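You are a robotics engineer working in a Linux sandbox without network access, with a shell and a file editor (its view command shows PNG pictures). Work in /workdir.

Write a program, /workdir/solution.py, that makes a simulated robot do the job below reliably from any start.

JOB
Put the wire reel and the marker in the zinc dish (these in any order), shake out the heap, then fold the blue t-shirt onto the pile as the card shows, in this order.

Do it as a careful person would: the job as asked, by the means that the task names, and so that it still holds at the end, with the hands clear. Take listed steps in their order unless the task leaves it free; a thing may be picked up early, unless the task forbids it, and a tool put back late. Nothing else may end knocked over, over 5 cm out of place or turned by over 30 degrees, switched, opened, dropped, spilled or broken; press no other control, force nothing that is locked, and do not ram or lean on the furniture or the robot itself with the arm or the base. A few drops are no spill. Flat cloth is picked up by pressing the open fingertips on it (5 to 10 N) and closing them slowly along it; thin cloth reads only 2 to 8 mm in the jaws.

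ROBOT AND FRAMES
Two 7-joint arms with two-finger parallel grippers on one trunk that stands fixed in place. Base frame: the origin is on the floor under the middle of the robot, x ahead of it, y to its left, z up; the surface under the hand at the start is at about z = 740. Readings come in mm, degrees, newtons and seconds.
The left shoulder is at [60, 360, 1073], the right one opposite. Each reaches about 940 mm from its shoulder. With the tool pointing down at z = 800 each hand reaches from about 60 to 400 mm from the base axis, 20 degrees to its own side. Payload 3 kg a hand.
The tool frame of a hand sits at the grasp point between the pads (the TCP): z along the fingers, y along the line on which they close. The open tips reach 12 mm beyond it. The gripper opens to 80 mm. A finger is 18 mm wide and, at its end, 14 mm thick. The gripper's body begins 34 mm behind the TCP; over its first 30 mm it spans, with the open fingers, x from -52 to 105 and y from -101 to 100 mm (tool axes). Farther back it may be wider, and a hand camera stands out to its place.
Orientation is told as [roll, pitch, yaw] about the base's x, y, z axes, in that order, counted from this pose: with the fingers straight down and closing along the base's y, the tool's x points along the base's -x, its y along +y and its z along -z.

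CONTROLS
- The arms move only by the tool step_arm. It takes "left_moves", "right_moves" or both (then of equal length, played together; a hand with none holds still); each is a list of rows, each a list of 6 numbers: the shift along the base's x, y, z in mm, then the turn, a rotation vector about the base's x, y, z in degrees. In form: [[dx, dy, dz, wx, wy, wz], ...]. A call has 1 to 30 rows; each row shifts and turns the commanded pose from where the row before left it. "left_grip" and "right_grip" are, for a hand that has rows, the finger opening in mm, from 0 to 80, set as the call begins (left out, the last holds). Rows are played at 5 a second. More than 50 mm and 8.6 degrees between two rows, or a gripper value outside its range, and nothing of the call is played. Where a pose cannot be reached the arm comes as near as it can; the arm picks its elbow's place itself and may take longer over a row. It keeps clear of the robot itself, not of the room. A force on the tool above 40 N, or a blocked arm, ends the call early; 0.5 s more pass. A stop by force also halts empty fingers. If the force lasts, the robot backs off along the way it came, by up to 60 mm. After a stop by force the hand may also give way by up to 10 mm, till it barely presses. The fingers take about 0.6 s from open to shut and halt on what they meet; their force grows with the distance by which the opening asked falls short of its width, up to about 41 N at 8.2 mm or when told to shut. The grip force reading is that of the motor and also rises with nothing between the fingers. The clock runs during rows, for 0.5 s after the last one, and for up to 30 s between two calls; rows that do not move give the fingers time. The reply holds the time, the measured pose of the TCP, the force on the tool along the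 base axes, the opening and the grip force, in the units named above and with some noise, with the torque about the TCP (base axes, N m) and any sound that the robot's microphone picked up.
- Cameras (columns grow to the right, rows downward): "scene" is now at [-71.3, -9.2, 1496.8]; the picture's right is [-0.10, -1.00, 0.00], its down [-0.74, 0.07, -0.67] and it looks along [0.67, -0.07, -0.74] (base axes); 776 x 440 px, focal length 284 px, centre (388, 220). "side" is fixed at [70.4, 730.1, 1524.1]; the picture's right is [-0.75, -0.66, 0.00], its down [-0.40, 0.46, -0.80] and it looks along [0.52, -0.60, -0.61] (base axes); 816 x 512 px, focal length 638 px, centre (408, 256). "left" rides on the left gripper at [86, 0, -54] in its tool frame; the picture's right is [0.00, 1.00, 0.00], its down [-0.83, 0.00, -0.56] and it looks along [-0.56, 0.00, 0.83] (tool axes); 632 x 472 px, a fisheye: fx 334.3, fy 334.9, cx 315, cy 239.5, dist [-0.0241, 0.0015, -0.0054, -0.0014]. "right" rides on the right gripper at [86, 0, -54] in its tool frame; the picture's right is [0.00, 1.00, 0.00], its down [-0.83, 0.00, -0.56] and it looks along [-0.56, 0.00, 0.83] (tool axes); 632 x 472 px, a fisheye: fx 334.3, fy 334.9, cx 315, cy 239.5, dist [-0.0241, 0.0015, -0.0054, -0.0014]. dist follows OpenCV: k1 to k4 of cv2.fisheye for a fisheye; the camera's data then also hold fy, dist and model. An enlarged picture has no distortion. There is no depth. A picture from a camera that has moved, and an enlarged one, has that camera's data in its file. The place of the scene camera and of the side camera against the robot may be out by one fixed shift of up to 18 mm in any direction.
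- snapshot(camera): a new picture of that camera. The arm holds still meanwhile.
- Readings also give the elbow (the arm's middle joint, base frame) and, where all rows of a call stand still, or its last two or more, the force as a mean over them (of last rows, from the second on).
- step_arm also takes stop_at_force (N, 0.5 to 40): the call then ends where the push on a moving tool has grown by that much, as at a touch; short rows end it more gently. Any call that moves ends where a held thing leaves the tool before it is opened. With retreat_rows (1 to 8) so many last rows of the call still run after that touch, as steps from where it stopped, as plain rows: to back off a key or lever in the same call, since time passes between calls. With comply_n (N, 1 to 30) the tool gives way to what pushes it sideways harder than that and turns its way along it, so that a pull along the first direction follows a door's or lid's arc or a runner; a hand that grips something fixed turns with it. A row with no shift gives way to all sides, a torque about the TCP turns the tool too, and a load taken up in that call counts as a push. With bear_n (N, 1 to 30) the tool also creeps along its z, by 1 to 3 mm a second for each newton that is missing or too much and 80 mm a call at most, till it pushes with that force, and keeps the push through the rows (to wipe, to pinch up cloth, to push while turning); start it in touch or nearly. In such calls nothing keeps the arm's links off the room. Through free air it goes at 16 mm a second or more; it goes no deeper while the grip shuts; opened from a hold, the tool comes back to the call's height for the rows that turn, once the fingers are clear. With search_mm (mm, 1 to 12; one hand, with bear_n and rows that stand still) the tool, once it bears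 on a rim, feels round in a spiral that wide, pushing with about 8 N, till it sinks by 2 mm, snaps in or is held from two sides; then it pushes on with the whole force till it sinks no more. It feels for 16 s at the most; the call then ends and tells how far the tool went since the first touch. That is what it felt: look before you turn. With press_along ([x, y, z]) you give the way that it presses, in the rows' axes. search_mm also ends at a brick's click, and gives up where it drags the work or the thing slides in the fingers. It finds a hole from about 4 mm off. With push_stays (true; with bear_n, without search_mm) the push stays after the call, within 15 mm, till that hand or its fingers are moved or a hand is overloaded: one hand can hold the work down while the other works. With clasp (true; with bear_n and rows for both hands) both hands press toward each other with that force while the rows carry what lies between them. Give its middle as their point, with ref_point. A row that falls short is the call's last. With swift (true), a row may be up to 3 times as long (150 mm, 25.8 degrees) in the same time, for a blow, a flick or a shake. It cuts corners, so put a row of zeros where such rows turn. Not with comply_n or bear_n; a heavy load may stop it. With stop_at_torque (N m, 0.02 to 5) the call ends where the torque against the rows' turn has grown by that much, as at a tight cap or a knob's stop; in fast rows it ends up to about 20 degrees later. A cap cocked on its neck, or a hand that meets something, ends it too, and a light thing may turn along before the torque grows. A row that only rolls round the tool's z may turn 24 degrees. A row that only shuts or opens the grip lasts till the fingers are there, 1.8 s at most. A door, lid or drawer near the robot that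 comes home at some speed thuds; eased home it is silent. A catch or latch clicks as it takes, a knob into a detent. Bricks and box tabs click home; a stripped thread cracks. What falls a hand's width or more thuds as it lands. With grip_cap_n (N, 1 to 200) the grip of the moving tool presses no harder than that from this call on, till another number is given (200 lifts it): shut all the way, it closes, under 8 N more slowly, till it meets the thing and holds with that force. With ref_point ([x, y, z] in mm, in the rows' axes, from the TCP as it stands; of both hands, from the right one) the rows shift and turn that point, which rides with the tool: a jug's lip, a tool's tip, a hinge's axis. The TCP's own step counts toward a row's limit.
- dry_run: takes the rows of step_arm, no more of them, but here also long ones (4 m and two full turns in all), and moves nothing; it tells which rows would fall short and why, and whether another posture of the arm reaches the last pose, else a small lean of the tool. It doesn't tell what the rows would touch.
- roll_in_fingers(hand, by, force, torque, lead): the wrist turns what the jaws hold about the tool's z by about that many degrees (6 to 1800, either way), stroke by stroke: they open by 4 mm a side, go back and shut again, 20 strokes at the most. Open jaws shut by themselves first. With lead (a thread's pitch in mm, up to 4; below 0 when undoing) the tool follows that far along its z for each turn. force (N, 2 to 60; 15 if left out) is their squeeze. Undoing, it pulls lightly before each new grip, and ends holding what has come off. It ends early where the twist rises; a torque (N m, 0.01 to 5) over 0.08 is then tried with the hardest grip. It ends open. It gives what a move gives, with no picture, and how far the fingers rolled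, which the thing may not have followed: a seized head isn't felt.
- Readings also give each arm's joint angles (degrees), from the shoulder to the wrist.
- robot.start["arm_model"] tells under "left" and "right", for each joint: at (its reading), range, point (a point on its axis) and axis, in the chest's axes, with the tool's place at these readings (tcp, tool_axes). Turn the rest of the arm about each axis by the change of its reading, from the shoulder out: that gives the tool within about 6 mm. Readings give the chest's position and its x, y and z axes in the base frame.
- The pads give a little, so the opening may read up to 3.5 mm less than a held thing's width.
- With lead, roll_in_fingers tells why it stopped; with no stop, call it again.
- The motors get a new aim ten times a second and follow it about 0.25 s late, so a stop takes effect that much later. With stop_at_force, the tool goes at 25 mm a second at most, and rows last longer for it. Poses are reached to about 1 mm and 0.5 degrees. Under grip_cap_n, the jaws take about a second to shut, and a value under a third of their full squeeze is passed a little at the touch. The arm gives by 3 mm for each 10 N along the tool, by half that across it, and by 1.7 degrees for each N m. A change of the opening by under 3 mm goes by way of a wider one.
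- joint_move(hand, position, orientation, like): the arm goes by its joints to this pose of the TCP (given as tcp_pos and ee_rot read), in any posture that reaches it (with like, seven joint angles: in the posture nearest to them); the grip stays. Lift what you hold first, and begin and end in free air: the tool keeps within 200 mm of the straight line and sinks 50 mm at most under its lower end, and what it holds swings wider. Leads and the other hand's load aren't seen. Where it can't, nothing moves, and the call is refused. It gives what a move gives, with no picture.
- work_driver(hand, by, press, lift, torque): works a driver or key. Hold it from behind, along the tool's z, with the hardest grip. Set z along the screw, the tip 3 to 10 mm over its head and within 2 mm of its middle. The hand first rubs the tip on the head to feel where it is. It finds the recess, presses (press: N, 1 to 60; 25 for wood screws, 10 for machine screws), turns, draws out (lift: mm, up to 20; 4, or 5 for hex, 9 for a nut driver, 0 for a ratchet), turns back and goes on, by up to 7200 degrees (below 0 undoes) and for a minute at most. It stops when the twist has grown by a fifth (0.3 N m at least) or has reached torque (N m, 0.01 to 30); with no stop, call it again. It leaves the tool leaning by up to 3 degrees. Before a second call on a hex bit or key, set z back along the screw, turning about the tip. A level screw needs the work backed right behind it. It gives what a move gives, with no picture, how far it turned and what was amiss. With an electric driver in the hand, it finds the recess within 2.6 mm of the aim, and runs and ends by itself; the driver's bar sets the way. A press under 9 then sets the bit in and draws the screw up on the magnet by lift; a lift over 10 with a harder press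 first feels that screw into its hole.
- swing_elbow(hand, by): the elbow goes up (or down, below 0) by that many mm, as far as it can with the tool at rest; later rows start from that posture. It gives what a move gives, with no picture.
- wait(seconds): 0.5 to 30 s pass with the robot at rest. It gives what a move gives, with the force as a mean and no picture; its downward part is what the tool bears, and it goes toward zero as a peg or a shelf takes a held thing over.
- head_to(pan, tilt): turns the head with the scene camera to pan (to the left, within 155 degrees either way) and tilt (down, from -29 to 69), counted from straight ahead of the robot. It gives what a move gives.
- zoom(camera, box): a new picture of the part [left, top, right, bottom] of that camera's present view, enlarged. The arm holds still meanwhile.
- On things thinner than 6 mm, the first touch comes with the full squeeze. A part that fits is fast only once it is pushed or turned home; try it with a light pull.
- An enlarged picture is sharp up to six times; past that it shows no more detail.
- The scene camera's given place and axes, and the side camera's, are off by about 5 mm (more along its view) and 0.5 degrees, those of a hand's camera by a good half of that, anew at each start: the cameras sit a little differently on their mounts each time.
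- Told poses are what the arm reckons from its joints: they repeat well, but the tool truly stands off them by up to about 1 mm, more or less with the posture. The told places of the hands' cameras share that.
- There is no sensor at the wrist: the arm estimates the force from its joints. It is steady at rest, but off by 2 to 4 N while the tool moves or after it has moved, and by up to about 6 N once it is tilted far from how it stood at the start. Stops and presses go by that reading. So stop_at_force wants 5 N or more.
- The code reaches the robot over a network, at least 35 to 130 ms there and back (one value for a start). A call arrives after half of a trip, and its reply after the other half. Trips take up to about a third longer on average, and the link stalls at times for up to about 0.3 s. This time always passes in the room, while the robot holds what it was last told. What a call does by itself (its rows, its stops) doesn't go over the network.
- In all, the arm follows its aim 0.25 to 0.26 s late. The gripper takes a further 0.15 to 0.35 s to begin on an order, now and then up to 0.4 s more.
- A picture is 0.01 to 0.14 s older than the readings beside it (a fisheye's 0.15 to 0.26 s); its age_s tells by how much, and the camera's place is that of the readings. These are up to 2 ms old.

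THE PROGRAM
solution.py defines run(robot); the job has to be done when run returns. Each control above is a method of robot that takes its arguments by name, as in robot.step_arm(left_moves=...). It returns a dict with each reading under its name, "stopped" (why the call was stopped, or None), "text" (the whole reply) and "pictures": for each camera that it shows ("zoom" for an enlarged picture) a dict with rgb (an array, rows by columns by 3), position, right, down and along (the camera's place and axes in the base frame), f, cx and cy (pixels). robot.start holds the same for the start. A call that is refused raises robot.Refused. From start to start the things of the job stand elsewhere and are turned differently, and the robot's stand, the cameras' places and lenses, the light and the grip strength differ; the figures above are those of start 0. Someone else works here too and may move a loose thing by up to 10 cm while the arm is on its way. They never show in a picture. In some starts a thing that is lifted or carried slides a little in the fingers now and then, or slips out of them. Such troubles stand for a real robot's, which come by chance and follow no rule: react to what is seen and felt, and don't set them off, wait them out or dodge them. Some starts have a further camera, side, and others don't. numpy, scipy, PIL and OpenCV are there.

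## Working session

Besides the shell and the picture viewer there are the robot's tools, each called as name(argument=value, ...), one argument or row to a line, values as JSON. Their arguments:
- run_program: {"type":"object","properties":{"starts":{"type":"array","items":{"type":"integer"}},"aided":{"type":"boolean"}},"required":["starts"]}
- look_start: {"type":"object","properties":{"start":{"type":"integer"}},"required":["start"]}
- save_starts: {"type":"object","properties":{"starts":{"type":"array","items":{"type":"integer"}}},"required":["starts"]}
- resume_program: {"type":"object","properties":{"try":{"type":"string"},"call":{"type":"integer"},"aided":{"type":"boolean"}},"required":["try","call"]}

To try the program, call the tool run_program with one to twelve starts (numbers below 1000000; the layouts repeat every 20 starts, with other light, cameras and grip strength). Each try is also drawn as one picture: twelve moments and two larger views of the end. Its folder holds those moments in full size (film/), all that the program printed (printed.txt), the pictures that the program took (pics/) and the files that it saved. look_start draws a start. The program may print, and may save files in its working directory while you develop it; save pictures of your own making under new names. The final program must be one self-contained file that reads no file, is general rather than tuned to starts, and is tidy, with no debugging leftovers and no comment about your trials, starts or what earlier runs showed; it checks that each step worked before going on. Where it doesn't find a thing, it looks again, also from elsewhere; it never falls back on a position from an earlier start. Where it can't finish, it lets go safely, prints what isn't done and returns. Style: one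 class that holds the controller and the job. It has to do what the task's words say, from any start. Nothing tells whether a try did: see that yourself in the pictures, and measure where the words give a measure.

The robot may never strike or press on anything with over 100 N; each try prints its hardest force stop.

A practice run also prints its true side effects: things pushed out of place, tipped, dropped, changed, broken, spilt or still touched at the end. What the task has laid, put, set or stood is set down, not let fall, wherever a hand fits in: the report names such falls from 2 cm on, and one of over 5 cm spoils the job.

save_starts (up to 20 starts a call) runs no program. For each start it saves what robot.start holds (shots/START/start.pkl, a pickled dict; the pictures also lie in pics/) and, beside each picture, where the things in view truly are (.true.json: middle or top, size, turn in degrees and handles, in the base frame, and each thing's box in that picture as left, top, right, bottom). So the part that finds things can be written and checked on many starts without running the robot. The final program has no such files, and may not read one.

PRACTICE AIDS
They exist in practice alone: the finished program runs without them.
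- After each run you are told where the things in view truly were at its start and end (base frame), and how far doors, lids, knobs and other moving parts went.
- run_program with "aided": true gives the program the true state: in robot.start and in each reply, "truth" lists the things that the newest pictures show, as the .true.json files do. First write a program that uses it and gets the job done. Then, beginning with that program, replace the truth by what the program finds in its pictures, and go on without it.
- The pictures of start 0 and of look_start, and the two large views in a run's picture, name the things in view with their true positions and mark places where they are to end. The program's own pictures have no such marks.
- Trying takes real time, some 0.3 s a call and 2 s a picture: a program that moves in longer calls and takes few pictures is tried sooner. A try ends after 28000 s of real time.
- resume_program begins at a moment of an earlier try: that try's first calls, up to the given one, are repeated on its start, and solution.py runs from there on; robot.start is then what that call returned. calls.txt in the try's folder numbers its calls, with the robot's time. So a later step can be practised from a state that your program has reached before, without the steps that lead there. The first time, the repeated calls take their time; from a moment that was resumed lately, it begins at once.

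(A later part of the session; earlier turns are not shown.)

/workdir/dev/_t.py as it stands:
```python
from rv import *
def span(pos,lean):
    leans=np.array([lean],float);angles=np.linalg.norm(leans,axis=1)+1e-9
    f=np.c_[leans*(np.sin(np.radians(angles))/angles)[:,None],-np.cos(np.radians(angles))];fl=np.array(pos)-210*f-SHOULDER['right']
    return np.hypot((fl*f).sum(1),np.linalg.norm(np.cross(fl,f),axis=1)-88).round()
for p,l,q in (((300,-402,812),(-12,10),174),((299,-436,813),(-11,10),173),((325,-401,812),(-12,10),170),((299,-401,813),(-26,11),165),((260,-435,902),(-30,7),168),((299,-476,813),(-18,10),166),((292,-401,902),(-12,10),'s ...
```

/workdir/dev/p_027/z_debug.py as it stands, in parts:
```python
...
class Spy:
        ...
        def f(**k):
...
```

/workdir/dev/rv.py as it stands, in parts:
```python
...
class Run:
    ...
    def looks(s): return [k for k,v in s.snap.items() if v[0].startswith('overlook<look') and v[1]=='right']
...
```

View /workdir/runs/027_start4/film.png

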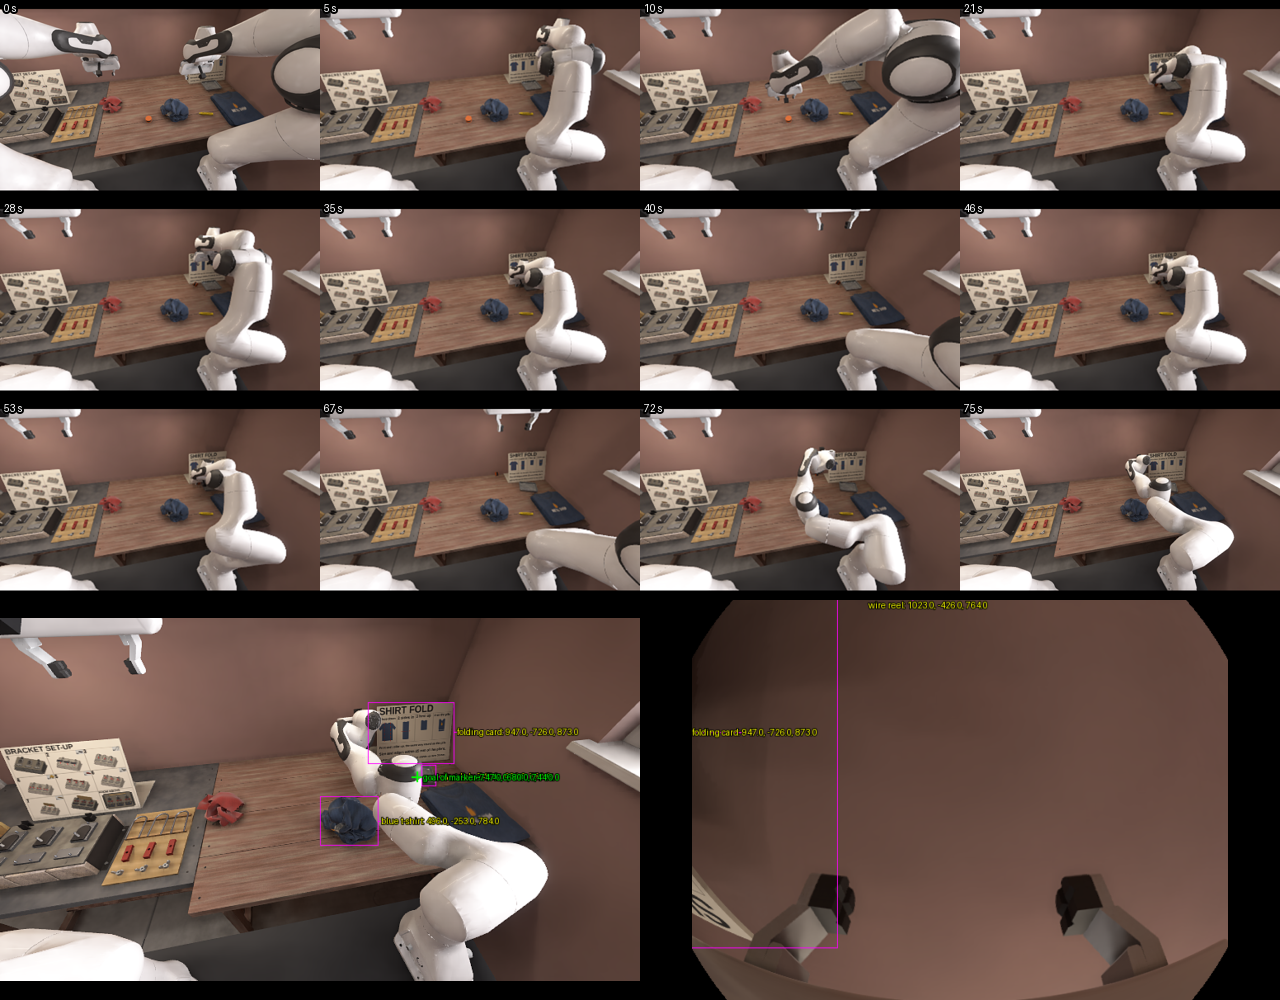

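```bash
cd /workdir/dev; cat t.sh rv.py | cut -c1-240; for s in 7 5 17 0 8 2 3 15 1; do echo "== $s $(grep VAR ../runs/027_start$s/log.txt)"; sed -n '/^FLAT/,$p' ../runs/027_start$s/log.txt | grep -v '^#\|edges\|shirt [0-9]\|!\|fold \[' | cut -c1-200; done
```

```text
#!/bin/bash
cd /workdir/dev; (echo "from rv import *"; cat) > /workdir/dev/_t.py; OMP_NUM_THREADS=1 python3 _t.py
"""pictures of a real run by call number"""
import sys,re,glob;sys.path.insert(0,'/workdir/dev/sim');sys.path.insert(0,'/workdir/dev')
from ex import *
from cam import load as _load
def ld(p):
    c=_load(p)
    if 'dist' in c: c['dist']=np.array(c['dist'])
    return c
class Run:
    def __init__(s,n,st=None):
        s.d=f'/workdir/runs/{n:03d}_start{st}' if st is not None else '/workdir/runs/'+n;s.L=open(s.d+'/log.txt').read().split('\n');s.snap={};s.truth={};cnt={};t=None;s.st=st
        for i,l in enumerate(s.L):
            m=re.match(r'#(\d+) \S+ (\S*) snapshot (\w+)',l)
            if m:
                P=[p for p in sorted(glob.glob(f'{s.d}/pics/*_{m[3]}.png')) if '/000_' not in p];k=cnt.get(m[3],0);cnt[m[3]]=k+1
                if k<len(P): s.snap[int(m[1])]=(m[2],m[3],P[k])
                if s.L[i+1].startswith('     shirt'): t=np.array([x.split(',') for x in s.L[i+1].split()[1:6]],float)
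                s.truth[int(m[1])]=t
    def looks(s): return [k for k,v in s.snap.items() if v[0].startswith('overlook<look') and v[1]=='right']
    def pics(s,k): return [ld(s.snap[j][2]) for j in ((k-1,k) if s.snap[k][0].startswith('overlook') else (k,))]
    def top(s,k,z=743): return Job.top_view(s.pics(k),z)
    def img(s,k,x=(200,960),y=(-450,450),scale=1,z=743,marks=True,pts=()):
        c,b=s.top(k,z);c=c*(135/np.median(c[(abs(b)<.1)&(c[...,0]>5),0]));im=(255*np.clip(c[:,:,::-1]/200.,0,1)**.62).astype(np.uint8)
        a,b_=to_cells([x[0],y[0]]).astype(int),to_cells([x[1],y[1]]).astype(int);im=np.ascontiguousarray(im[a[0]:b_[0],a[1]:b_[1]][::-1,::-1]);im=cv2.resize(im,None,fx=scale,fy=scale,interpolation=cv2.INTER_CUBIC if scale>1 else cv2.INTER_A
        f=lambda p:(int((y[1]-p[1])/CELL*scale),int((x[1]-p[0])/CELL*scale))
        if marks and s.truth[k] is not None:
            for p,col in zip(s.truth[k],[(0,255,0)]*2+[(0,255,255)]*2+[(0,0,255)]): cv2.circle(im,f(p),2,col,-1)
        for p in pts: cv2.drawMarker(im,f(p),(255,0,255),0,7,1)
        cv2.putText(im,f'{s.st}#{k}',(2,12),0,.45,(0,0,0),1);return im
def out(ims,cols,name='a'): cv2.imwrite(f'/workdir/dev/out/{name}.png',sheet(ims,cols))
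== 7 VAR (12, 170, 230) 42 3
FLAT [181, 2, -1]
   scale [228, -226] [252, -218]
   sleeve left 321.19 181.09
   excess 11.89 16.65 [10, 181]
   excess 3.59 5.02 [-6, 181]
   sleeve right -287.19 174.3
   excess 25.35 35.49 [-44, 174]
   excess 7.96 11.15 [-9, 174]
   excess 2.17 3.03 [2, 174]
   corner left [183, 656] [229, 646]
   corner right [-189, 636] [-225, 637]
   strip [142, 140, 136, 134, 132, 136, 136, 144, 146, 140, 132, 134, 128, 128, 120] [-132, -132, -136, -142, -142, -148, -148, -148, -148, -150, -146, -146, -140, -136, -132]
   draw_in right [-150, 300]
   strip [142, 138, 136, 134, 132, 136, 138, 144, 146, 140, 132, 134, 128, 128, 120] [-134, -136, -134, -134, -130, -122, -124, -128, -132, -136, -138, -140, -140, -138, -138]
   draw_in left [146, 380]
   strip [144, 140, 138, 140, 138, 136, 134, 128, 126, 126, 128, 128, 126, 128, 120] [-134, -136, -134, -134, -130, -122, -124, -128, -132, -136, -138, -140, -140, -138, -138]
   draw_in left [142, 120]
   strip [122, 128, 132, 132, 132, 136, 134, 128, 126, 126, 124, 126, 126, 126, 120] [-134, -132, -134, -134, -130, -122, -124, -128, -132, -136, -138, -140, -140, -138, -136]
   draw_in right [-140, 520]
   strip [122, 128, 132, 134, 136, 136, 134, 128, 126, 126, 124, 126, 126, 126, 120] [-134, -136, -136, -136, -136, -130, -128, -134, -132, -132, -126, -120, -126, -130, -136]
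   strip [122, 128, 132, 132, 136, 136, 134, 128, 126, 126, 124, 126, 126, 126, 120] [-134, -136, -136, -136, -136, -130, -128, -134, -132, -132, -126, -120, -126, -128, -136]
   hem [110, 660] [-116, 664]
   skew 0.0
   pile [448, -567] [341, 270] -1.21
   pile [448, -564] [341, 271] -1.27
   pile [452, -349] [340, 271] -0.6
   packet [90, 355] [-104, 356] [124, 130, 134, 136, 136, 138, 138, 138, 136, 130] [-132, -132, -138, -142, -146, -148, -150, -152, -154, -132]
   near 282.51 365.68 653.2
   pile [450, -350] [366, 305] 0.0
   pile [455, -567] [365, 302] 1.94
DONE
== 5 VAR (20, 210, 255) 0 3
FLAT [180, -7, 0]
   scale [232, -230] [216, -250]
   sleeve left 237.61 238.62
   excess 58.31 50 [92, 238]
   excess 19.02 26.62 [42, 238]
   excess -1.82 -2.55 [16, 238]
   sleeve right -226.23 226.14
   excess 63.26 50 [-104, 225]
   excess 20.19 28.27 [-54, 225]
   excess -5.61 -7.85 [-26, 226]
   corner left [194, 603] [225, 658]
   corner right [-224, 611] [-237, 637]
   strip [108, 116, 116, 122, 106, 108, 110, 112, 112, 112, 112, 112, 114, 112, 112] [-132, -134, -122, -110, -108, -112, -118, -122, -126, -134, -136, -138, -138, -142, -144]
   draw_in right [-143, 610]
   strip [108, 116, 116, 122, 104, 108, 110, 110, 112, 112, 112, 112, 112, 108, 112] [-132, -134, -122, -110, -108, -112, -118, -122, -128, -128, -128, -126, -122, -116, -120]
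   strip [108, 116, 116, 122, 104, 108, 110, 110, 112, 112, 112, 112, 112, 108, 112] [-132, -134, -122, -110, -108, -112, -118, -122, -128, -128, -128, -126, -122, -116, -120]
   hem [108, 681] [-118, 650]
   skew -5.29
   pile [453, -574] [344, 274] 1.35
   pile [451, -572] [344, 274] 1.16
   pile [452, -345] [341, 273] 1.67
   packet [64, 361] [-88, 363] [110, 120, 124, 122, 124, 110, 114, 114, 112, 110] [-126, -126, -122, -126, -130, -132, -134, -138, -140, -138]
   near 281.21 371.7 657.9
   pile [462, -343] [385, 265] 0.79
   pile [466, -569] [387, 264] 0.74
DONE
   lowest 972.68 [604, 66, 973] 0.07
FAILED the shirt slipped out or the hand met something
== 17 VAR (12, 170, 230) 30 1
FLAT [180, 2, -2]
   scale [222, -222] [220, -238]
   sleeve left 284.74 172.06
   excess nan 0.0 [46, 172]
   sleeve right -244.84 171.1
   excess nan 0.0 [-88, 171]
   corner left [195, 659] [228, 654]
   corner right [-229, 637] [-226, 636]
   strip [136, 142, 140, 144, 146, 150, 154, 152, 148, 148, 146, 140, 132, 130, 124] [-142, -144, -144, -146, -150, -154, -154, -154, -150, -148, -142, -132, -130, -122, -116]
   draw_in right [-155, 290]
   strip [136, 142, 138, 142, 146, 150, 154, 152, 152, 148, 146, 140, 132, 128, 124] [-142, -144, -142, -138, -134, -130, -134, -140, -142, -140, -140, -136, -130, -126, -118]
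   draw_in left [154, 320]
   strip [134, 140, 134, 130, 128, 122, 114, 122, 126, 130, 134, 134, 132, 130, 126] [-142, -144, -142, -142, -138, -134, -138, -144, -144, -144, -140, -136, -130, -126, -118]
   draw_in right [-144, 120]
   strip [132, 140, 134, 130, 128, 122, 114, 122, 126, 130, 134, 132, 132, 130, 126] [-130, -128, -132, -136, -134, -134, -138, -144, -144, -140, -136, -136, -130, -122, -116]
   draw_in right [-144, 410]
   strip [132, 140, 134, 130, 128, 122, 114, 122, 126, 130, 134, 132, 132, 130, 126] [-132, -134, -134, -136, -134, -130, -130, -126, -116, -120, -122, -122, -122, -120, -118]
   strip [132, 140, 134, 130, 128, 122, 114, 122, 126, 130, 134, 132, 132, 130, 126] [-132, -134, -134, -136, -134, -130, -130, -126, -116, -120, -122, -122, -122, -120, -116]
   hem [118, 662] [-108, 664]
   skew 0.0
   pile [452, -569] [340, 271] 0.62
   pile [451, -566] [339, 270] 0.74
   pile [451, -350] [338, 271] 1.2
   packet [96, 360] [-88, 358] [134, 136, 136, 136, 142, 144, 144, 146, 146, 128] [-136, -134, -136, -134, -138, -138, -140, -138, -142, -136]
   near 281.73 368.78 655.51
   pile [445, -347] [367, 324] -1.17
   pile [446, -567] [367, 315] -0.0
DONE
== 0 VAR (20, 210, 255) 42 1
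FLAT [174, -6, 0]
   scale [228, -228] [242, -219]
   sleeve left 292.74 210.04
   excess 32.82 45.94 [37, 210]
   excess -1.04 -1.46 [-9, 209]
   sleeve right -248.35 227.09
   excess 26.09 36.52 [-83, 227]
   excess 4.3 6.03 [-46, 227]
   corner left [181, 669] [230, 660]
   corner right [-213, 629] [-229, 641]
   strip [124, 132, 132, 132, 130, 134, 134, 140, 142, 140, 138, 128, 118, 112, 102] [-150, -144, -136, -134, -136, -138, -140, -140, -140, -140, -140, -138, -134, -130, -122]
   draw_in right [-149, 120]
   strip [124, 132, 132, 132, 130, 134, 134, 140, 142, 142, 138, 128, 118, 108, 102] [-126, -120, -126, -132, -134, -138, -140, -140, -142, -142, -140, -138, -134, -130, -122]
   draw_in left [142, 400]
   strip [126, 132, 132, 132, 130, 132, 130, 128, 126, 128, 126, 120, 116, 112, 104] [-126, -120, -126, -132, -134, -138, -140, -140, -140, -142, -140, -138, -132, -126, -122]
   draw_in right [-142, 450]
   strip [124, 132, 132, 132, 130, 132, 130, 128, 126, 128, 122, 120, 116, 112, 104] [-130, -122, -128, -132, -134, -136, -136, -136, -132, -128, -130, -130, -130, -126, -122]
   strip [124, 132, 132, 132, 130, 132, 130, 128, 126, 128, 122, 120, 116, 112, 104] [-130, -122, -128, -132, -134, -136, -136, -136, -132, -128, -130, -130, -130, -126, -122]
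   hem [106, 668] [-120, 666]
   skew 8.06
   pile [465, -679] [341, 272] 0.66
   pile [465, -677] [340, 272] 0.67
   pile [467, -346] [339, 270] 0.64
   packet [80, 358] [-90, 351] [124, 128, 132, 134, 132, 132, 132, 134, 134, 130] [-128, -134, -136, -142, -144, -146, -146, -144, -144, -74]
   near 297.01 364.52 666.54
   pile [466, -347] [363, 302] 0.66
   pile [469, -677] [361, 302] -0.02
DONE
== 8 VAR (12, 170, 230) 30 1
FLAT [193, -1, 0]
   scale [224, -224] [230, -231]
   sleeve left 283.14 206.46
   excess 13.23 18.52 [48, 207]
   excess 2.54 3.55 [30, 207]
   sleeve right -272.88 215.77
   excess 48.6 50 [-58, 215]
   excess 18.86 26.41 [-7, 215]
   excess 8.76 12.26 [18, 215]
   excess 3.51 4.91 [31, 215]
   corner left [171, 663] [227, 652]
   corner right [-225, 626] [-230, 623]
   strip [156, 154, 144, 138, 140, 140, 144, 146, 144, 140, 136, 132, 124, 124, 116] [-126, -132, -136, -140, -146, -148, -150, -154, -148, -144, -140, -136, -132, -128, -122]
   draw_in left [156, 120]
   strip [116, 126, 130, 138, 140, 142, 144, 148, 146, 142, 136, 134, 124, 126, 118] [-124, -130, -134, -138, -146, -148, -150, -154, -148, -144, -138, -136, -130, -128, -120]
   draw_in right [-154, 360]
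   strip [114, 126, 130, 136, 140, 140, 144, 148, 144, 142, 136, 134, 124, 124, 116] [-128, -132, -138, -138, -138, -138, -134, -124, -134, -134, -134, -132, -130, -128, -124]
   draw_in left [146, 350]
   strip [128, 136, 136, 138, 140, 138, 132, 132, 134, 132, 132, 128, 124, 126, 118] [-126, -132, -138, -138, -138, -136, -132, -124, -132, -134, -132, -132, -130, -128, -122]
   draw_in left [140, 240]
   strip [138, 144, 132, 128, 126, 132, 134, 138, 136, 132, 132, 132, 124, 126, 118] [-126, -132, -136, -138, -138, -136, -132, -120, -132, -134, -132, -132, -130, -128, -122]
   draw_in left [143, 120]
   strip [114, 120, 124, 128, 130, 136, 138, 138, 136, 134, 132, 132, 124, 126, 120] [-126, -132, -138, -138, -138, -136, -134, -122, -132, -134, -134, -132, -130, -128, -124]
   hem [112, 663] [-114, 667]
   skew 0.0
   pile [468, -681] [341, 268] 0.01
   pile [467, -681] [339, 268] 0.29
   pile [471, -348] [337, 268] 0.48
   packet [96, 363] [-112, 364] [110, 120, 126, 130, 136, 138, 138, 140, 142, 142] [-130, -134, -142, -148, -150, -152, -156, -156, -156, -152]
   near 302.15 373.68 680.83
   pile [477, -340] [357, 315] 2.83
   pile [476, -681] [361, 300] 2.11
DONE
== 2 VAR (20, 210, 255) 30 1
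FLAT [168, -8, -3]
   scale [228, -228] [243, -227]
   sleeve left 263.63 238.29
   excess 27.44 38.42 [66, 238]
   excess -1.86 -2.6 [28, 238]
   sleeve right -259.33 213.12
   excess 12.5 17.5 [-70, 213]
   excess 4.74 6.64 [-53, 213]
   corner left [154, 667] [231, 650]
   corner right [-214, 635] [-227, 647]
   strip [154, 148, 138, 130, 130, 136, 138, 138, 140, 140, 134, 130, 120, 114, 100] [-72, -138, -136, -138, -138, -138, -140, -140, -142, -142, -136, -134, -132, -128, -122]
   draw_in left [150, 120]
   strip [128, 120, 122, 126, 128, 132, 138, 138, 140, 140, 134, 130, 120, 114, 102] [-72, -138, -136, -138, -138, -138, -140, -140, -142, -142, -136, -134, -132, -128, -122]
   draw_in right [-141, 430]
   strip [128, 118, 120, 126, 128, 132, 136, 138, 138, 140, 134, 130, 120, 114, 102] [-72, -138, -138, -138, -138, -138, -136, -136, -134, -134, -136, -134, -134, -132, -126]
   draw_in left [139, 430]
   strip [130, 120, 122, 126, 128, 132, 136, 134, 132, 130, 132, 128, 120, 112, 102] [-72, -138, -138, -138, -138, -138, -136, -136, -134, -134, -136, -134, -132, -132, -126]
   draw_in right [-139, 120]
   strip [128, 120, 120, 126, 128, 132, 136, 132, 132, 130, 130, 128, 118, 112, 102] [-72, -130, -134, -136, -138, -138, -138, -136, -136, -134, -136, -136, -134, -132, -126]
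   strip [128, 120, 120, 126, 128, 132, 136, 132, 132, 130, 130, 128, 118, 112, 102] [-72, -130, -134, -136, -138, -138, -138, -136, -136, -134, -136, -136, -134, -134, -126]
   hem [104, 660] [-122, 667]
   skew 1.38
   pile [456, -573] [337, 268] 1.36
   pile [457, -573] [337, 269] 1.61
   pile [458, -357] [337, 268] 1.5
   packet [80, 346] [-92, 344] [128, 120, 120, 124, 126, 130, 132, 134, 136, 16] [-72, -134, -142, -144, -148, -148, -148, -146, -146, 0]
   near 289.87 355.02 649.88
   pile [452, -361] [357, 295] -1.63
   pile [455, -573] [357, 293] -1.51
DONE
== 3 VAR (12, 170, 230) 42 1
FLAT [192, 0, -2]
   scale [228, -228] [218, -250]
   sleeve left 240.24 219.97
   excess 51.52 50 [90, 220]
   excess 18.39 25.75 [41, 221]
   excess 3.19 4.47 [15, 221]
   sleeve right -277.46 171.95
   excess 28.72 40.21 [-54, 172]
   excess 8.45 11.83 [-13, 172]
   excess 2.41 3.37 [-2, 172]
   corner left [176, 636] [231, 658]
   corner right [-178, 624] [-229, 626]
   strip [90, 136, 150, 116, 100, 94, 98, 104, 108, 110, 112, 110, 114, 116, 114] [-136, -138, -142, -144, -148, -148, -150, -148, -150, -146, -142, -136, -124, -112, -108]
   draw_in right [-150, 310]
   strip [90, 136, 150, 116, 96, 94, 98, 104, 108, 112, 112, 110, 114, 116, 114] [-140, -138, -140, -138, -134, -126, -112, -126, -132, -132, -134, -130, -126, -120, -114]
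   draw_in left [149, 160]
   strip [78, 114, 118, 106, 90, 94, 102, 108, 112, 116, 114, 114, 120, 116, 118] [-138, -136, -138, -136, -132, -126, -112, -124, -130, -130, -132, -130, -126, -120, -110]
   strip [78, 114, 118, 104, 90, 94, 102, 108, 112, 112, 114, 114, 118, 116, 118] [-138, -136, -138, -136, -132, -126, -112, -124, -130, -130, -132, -130, -126, -120, -110]
   hem [112, 658] [-114, 667]
   skew -21.12
   pile [465, -581] [346, 276] -1.25
   pile [461, -578] [344, 275] -1.12
   pile [463, -347] [346, 275] -0.94
   packet [64, 352] [-110, 339] [84, 114, 122, 124, 124, 122, 120, 118, 114, 102] [-134, -138, -144, -150, -154, -158, -162, -164, -154, -16]
   near 290.26 355.36 650.62
   pile [463, -350] [385, 304] -1.07
   pile [462, -581] [383, 301] -0.92
DONE
== 15 VAR (20, 210, 255) 0 1
FLAT [179, 18, -2]
   scale [226, -222] [234, -218]
   sleeve left 244.87 214.35
   excess 27.52 38.53 [86, 214]
   excess -8.59 -12.03 [48, 214]
   sleeve right -267.04 213.99
   excess 33.04 46.26 [-64, 214]
   excess 10.82 15.15 [-17, 213]
   excess 6.06 8.48 [-2, 214]
   excess 1.3 1.82 [6, 214]
   corner left [214, 622] [222, 641]
   corner right [-206, 641] [-228, 641]
   strip [122, 120, 118, 118, 118, 122, 124, 128, 130, 130, 130, 138, 140, 138, 138] [-130, -136, -138, -142, -148, -150, -152, -156, -156, -154, -144, -144, -138, -140, -136]
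   draw_in right [-157, 360]
   strip [122, 120, 118, 118, 118, 122, 124, 128, 130, 130, 130, 136, 140, 136, 136] [-132, -138, -142, -140, -138, -134, -124, -114, -128, -134, -140, -144, -142, -140, -136]
   draw_in right [-143, 510]
   strip [122, 120, 118, 118, 118, 122, 124, 128, 130, 130, 130, 136, 140, 136, 132] [-132, -138, -142, -140, -140, -138, -134, -128, -130, -128, -120, -124, -128, -132, -120]
   draw_in right [-141, 150]
   strip [122, 120, 118, 118, 118, 122, 124, 128, 130, 130, 130, 136, 140, 138, 140] [-122, -122, -124, -132, -136, -136, -134, -130, -130, -130, -120, -120, -128, -132, -128]
   draw_in left [141, 560]
   strip [122, 120, 118, 118, 120, 122, 124, 128, 128, 124, 124, 122, 122, 126, 126] [-122, -122, -124, -132, -136, -136, -134, -128, -130, -130, -120, -120, -128, -132, -126]
   strip [122, 120, 118, 118, 120, 122, 124, 128, 128, 124, 124, 122, 122, 126, 130] [-122, -122, -124, -132, -136, -136, -134, -128, -130, -130, -120, -120, -128, -132, -126]
   hem [110, 663] [-116, 651]
   skew -22.82
   pile [456, -586] [338, 269] 1.26
   pile [455, -583] [337, 269] 1.18
   pile [455, -350] [337, 268] 1.43
   packet [78, 344] [-102, 336] [124, 120, 122, 126, 128, 128, 128, 128, 130, 0] [-118, -146, -146, -150, -154, -156, -154, -152, -150, 0]
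   near 286.96 350.06 642.02
   pile [448, -359] [357, 287] 0.0
   pile [446, -592] [356, 290] 0.0
DONE
== 1 VAR (20, 210, 255) 42 3
FLAT [162, 3, -2]
   scale [230, -228] [244, -221]
   sleeve left 249.63 211.66
   excess 22.33 31.26 [82, 212]
   excess -9.39 -13.14 [51, 212]
   sleeve right -271.12 211.22
   excess 28.8 40.32 [-60, 211]
   excess 11.26 15.77 [-19, 210]
   excess 7.32 10.25 [-4, 211]
   excess 0.43 0.6 [7, 211]
   corner left [180, 630] [224, 655]
   corner right [-186, 655] [-230, 655]
   strip [0, 146, 138, 128, 128, 124, 124, 122, 120, 118, 116, 110, 106, 100, 82] [0, -124, -128, -134, -138, -142, -146, -146, -146, -142, -132, -118, -128, -118, -118]
   draw_in left [146, 130]
   strip [0, 120, 122, 122, 126, 124, 122, 124, 122, 120, 116, 110, 108, 98, 82] [0, -122, -128, -134, -138, -142, -146, -146, -146, -142, -132, -122, -128, -116, -114]
   draw_in right [-146, 360]
   strip [0, 118, 120, 118, 122, 122, 122, 122, 120, 118, 116, 110, 106, 100, 84] [0, -124, -130, -132, -132, -136, -132, -124, -130, -134, -132, -132, -128, -122, -122]
   strip [0, 118, 120, 118, 122, 122, 122, 122, 120, 118, 116, 110, 106, 100, 84] [0, -124, -130, -132, -132, -136, -132, -124, -130, -134, -132, -132, -128, -124, -122]
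   hem [102, 673] [-124, 672]
   skew -22.71
   pile [436, -554] [337, 267] 0.0
   pile [436, -554] [336, 267] 0.0
   pile [438, -335] [335, 265] 0.0
   packet [70, 354] [-116, 352] [0, 128, 126, 126, 122, 122, 120, 120, 118, 96] [0, -140, -148, -156, -160, -164, -168, -166, -162, -112]
   near 270.0 362.98 637.98
   pile [420, -342] [346, 329] 0.0
   pile [415, -554] [353, 291] 4.42
DONE
```

```bash
cd /workdir/dev; ./t.sh <<'E'
def gam(p,s=1):
    im=cv2.imread(p).astype(float);im=im*(120/np.percentile(im,60));return cv2.resize((255*np.clip(im/255,0,1)**.7).astype(np.uint8),None,fx=s,fy=s,interpolation=cv2.INTER_AREA)
for name,sts in (('a',[7,5,17,0,8]),('b',[2,3,15,1])):
  ims=[]
  for st in sts:
    R=Run(27,st);S=R.snap
    done=[i for i,l in enumerate(R.L) if l=='DONE'][0];last=int([l for l in R.L[:done] if l.startswith('#')][-1].split()[0][1:])
    pk=[k for k,v in S.items() if v[0].startswith('peek') and v[1]=='left'][0]
    strip=[k for k in R.looks() if k<pk][-2]
    side=[k for k,v in S.items() if v[1]=='left' and k>pk+5 and k<last and not v[0].startswith(('overlook','peek'))][0]
    on=[k for k,v in S.items() if v[0].startswith('peek') and k<side][-1]
    hang=[k for k,v in S.items() if v[0].startswith('onto_pile')][0]
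    py=-350
    a=R.img(strip,(230,880),(-190,190),1.15);b=R.img(pk,(200,620),(-210,210),1.75,z=750);c=R.img(on,(240,700),(py-215,py+215),1.65,z=790)
    d=gam(S[side][2])[60:360,100:530];e=gam(S[hang][2])
    H=300;f=lambda im:cv2.resize(im,(int(im.shape[1]*H/im.shape[0]),H))
    ims.append(np.hstack([f(a),f(b),f(c),f(d),f(e[:,330:776])]))
  W=max(i.shape[1] for i in ims);cv2.imwrite(f'out/{name}.png',np.vstack([np.pad(i,((0,0),(0,W-i.shape[1]),(0,0))) for i in ims]))
E
```

```text
(no output)
```

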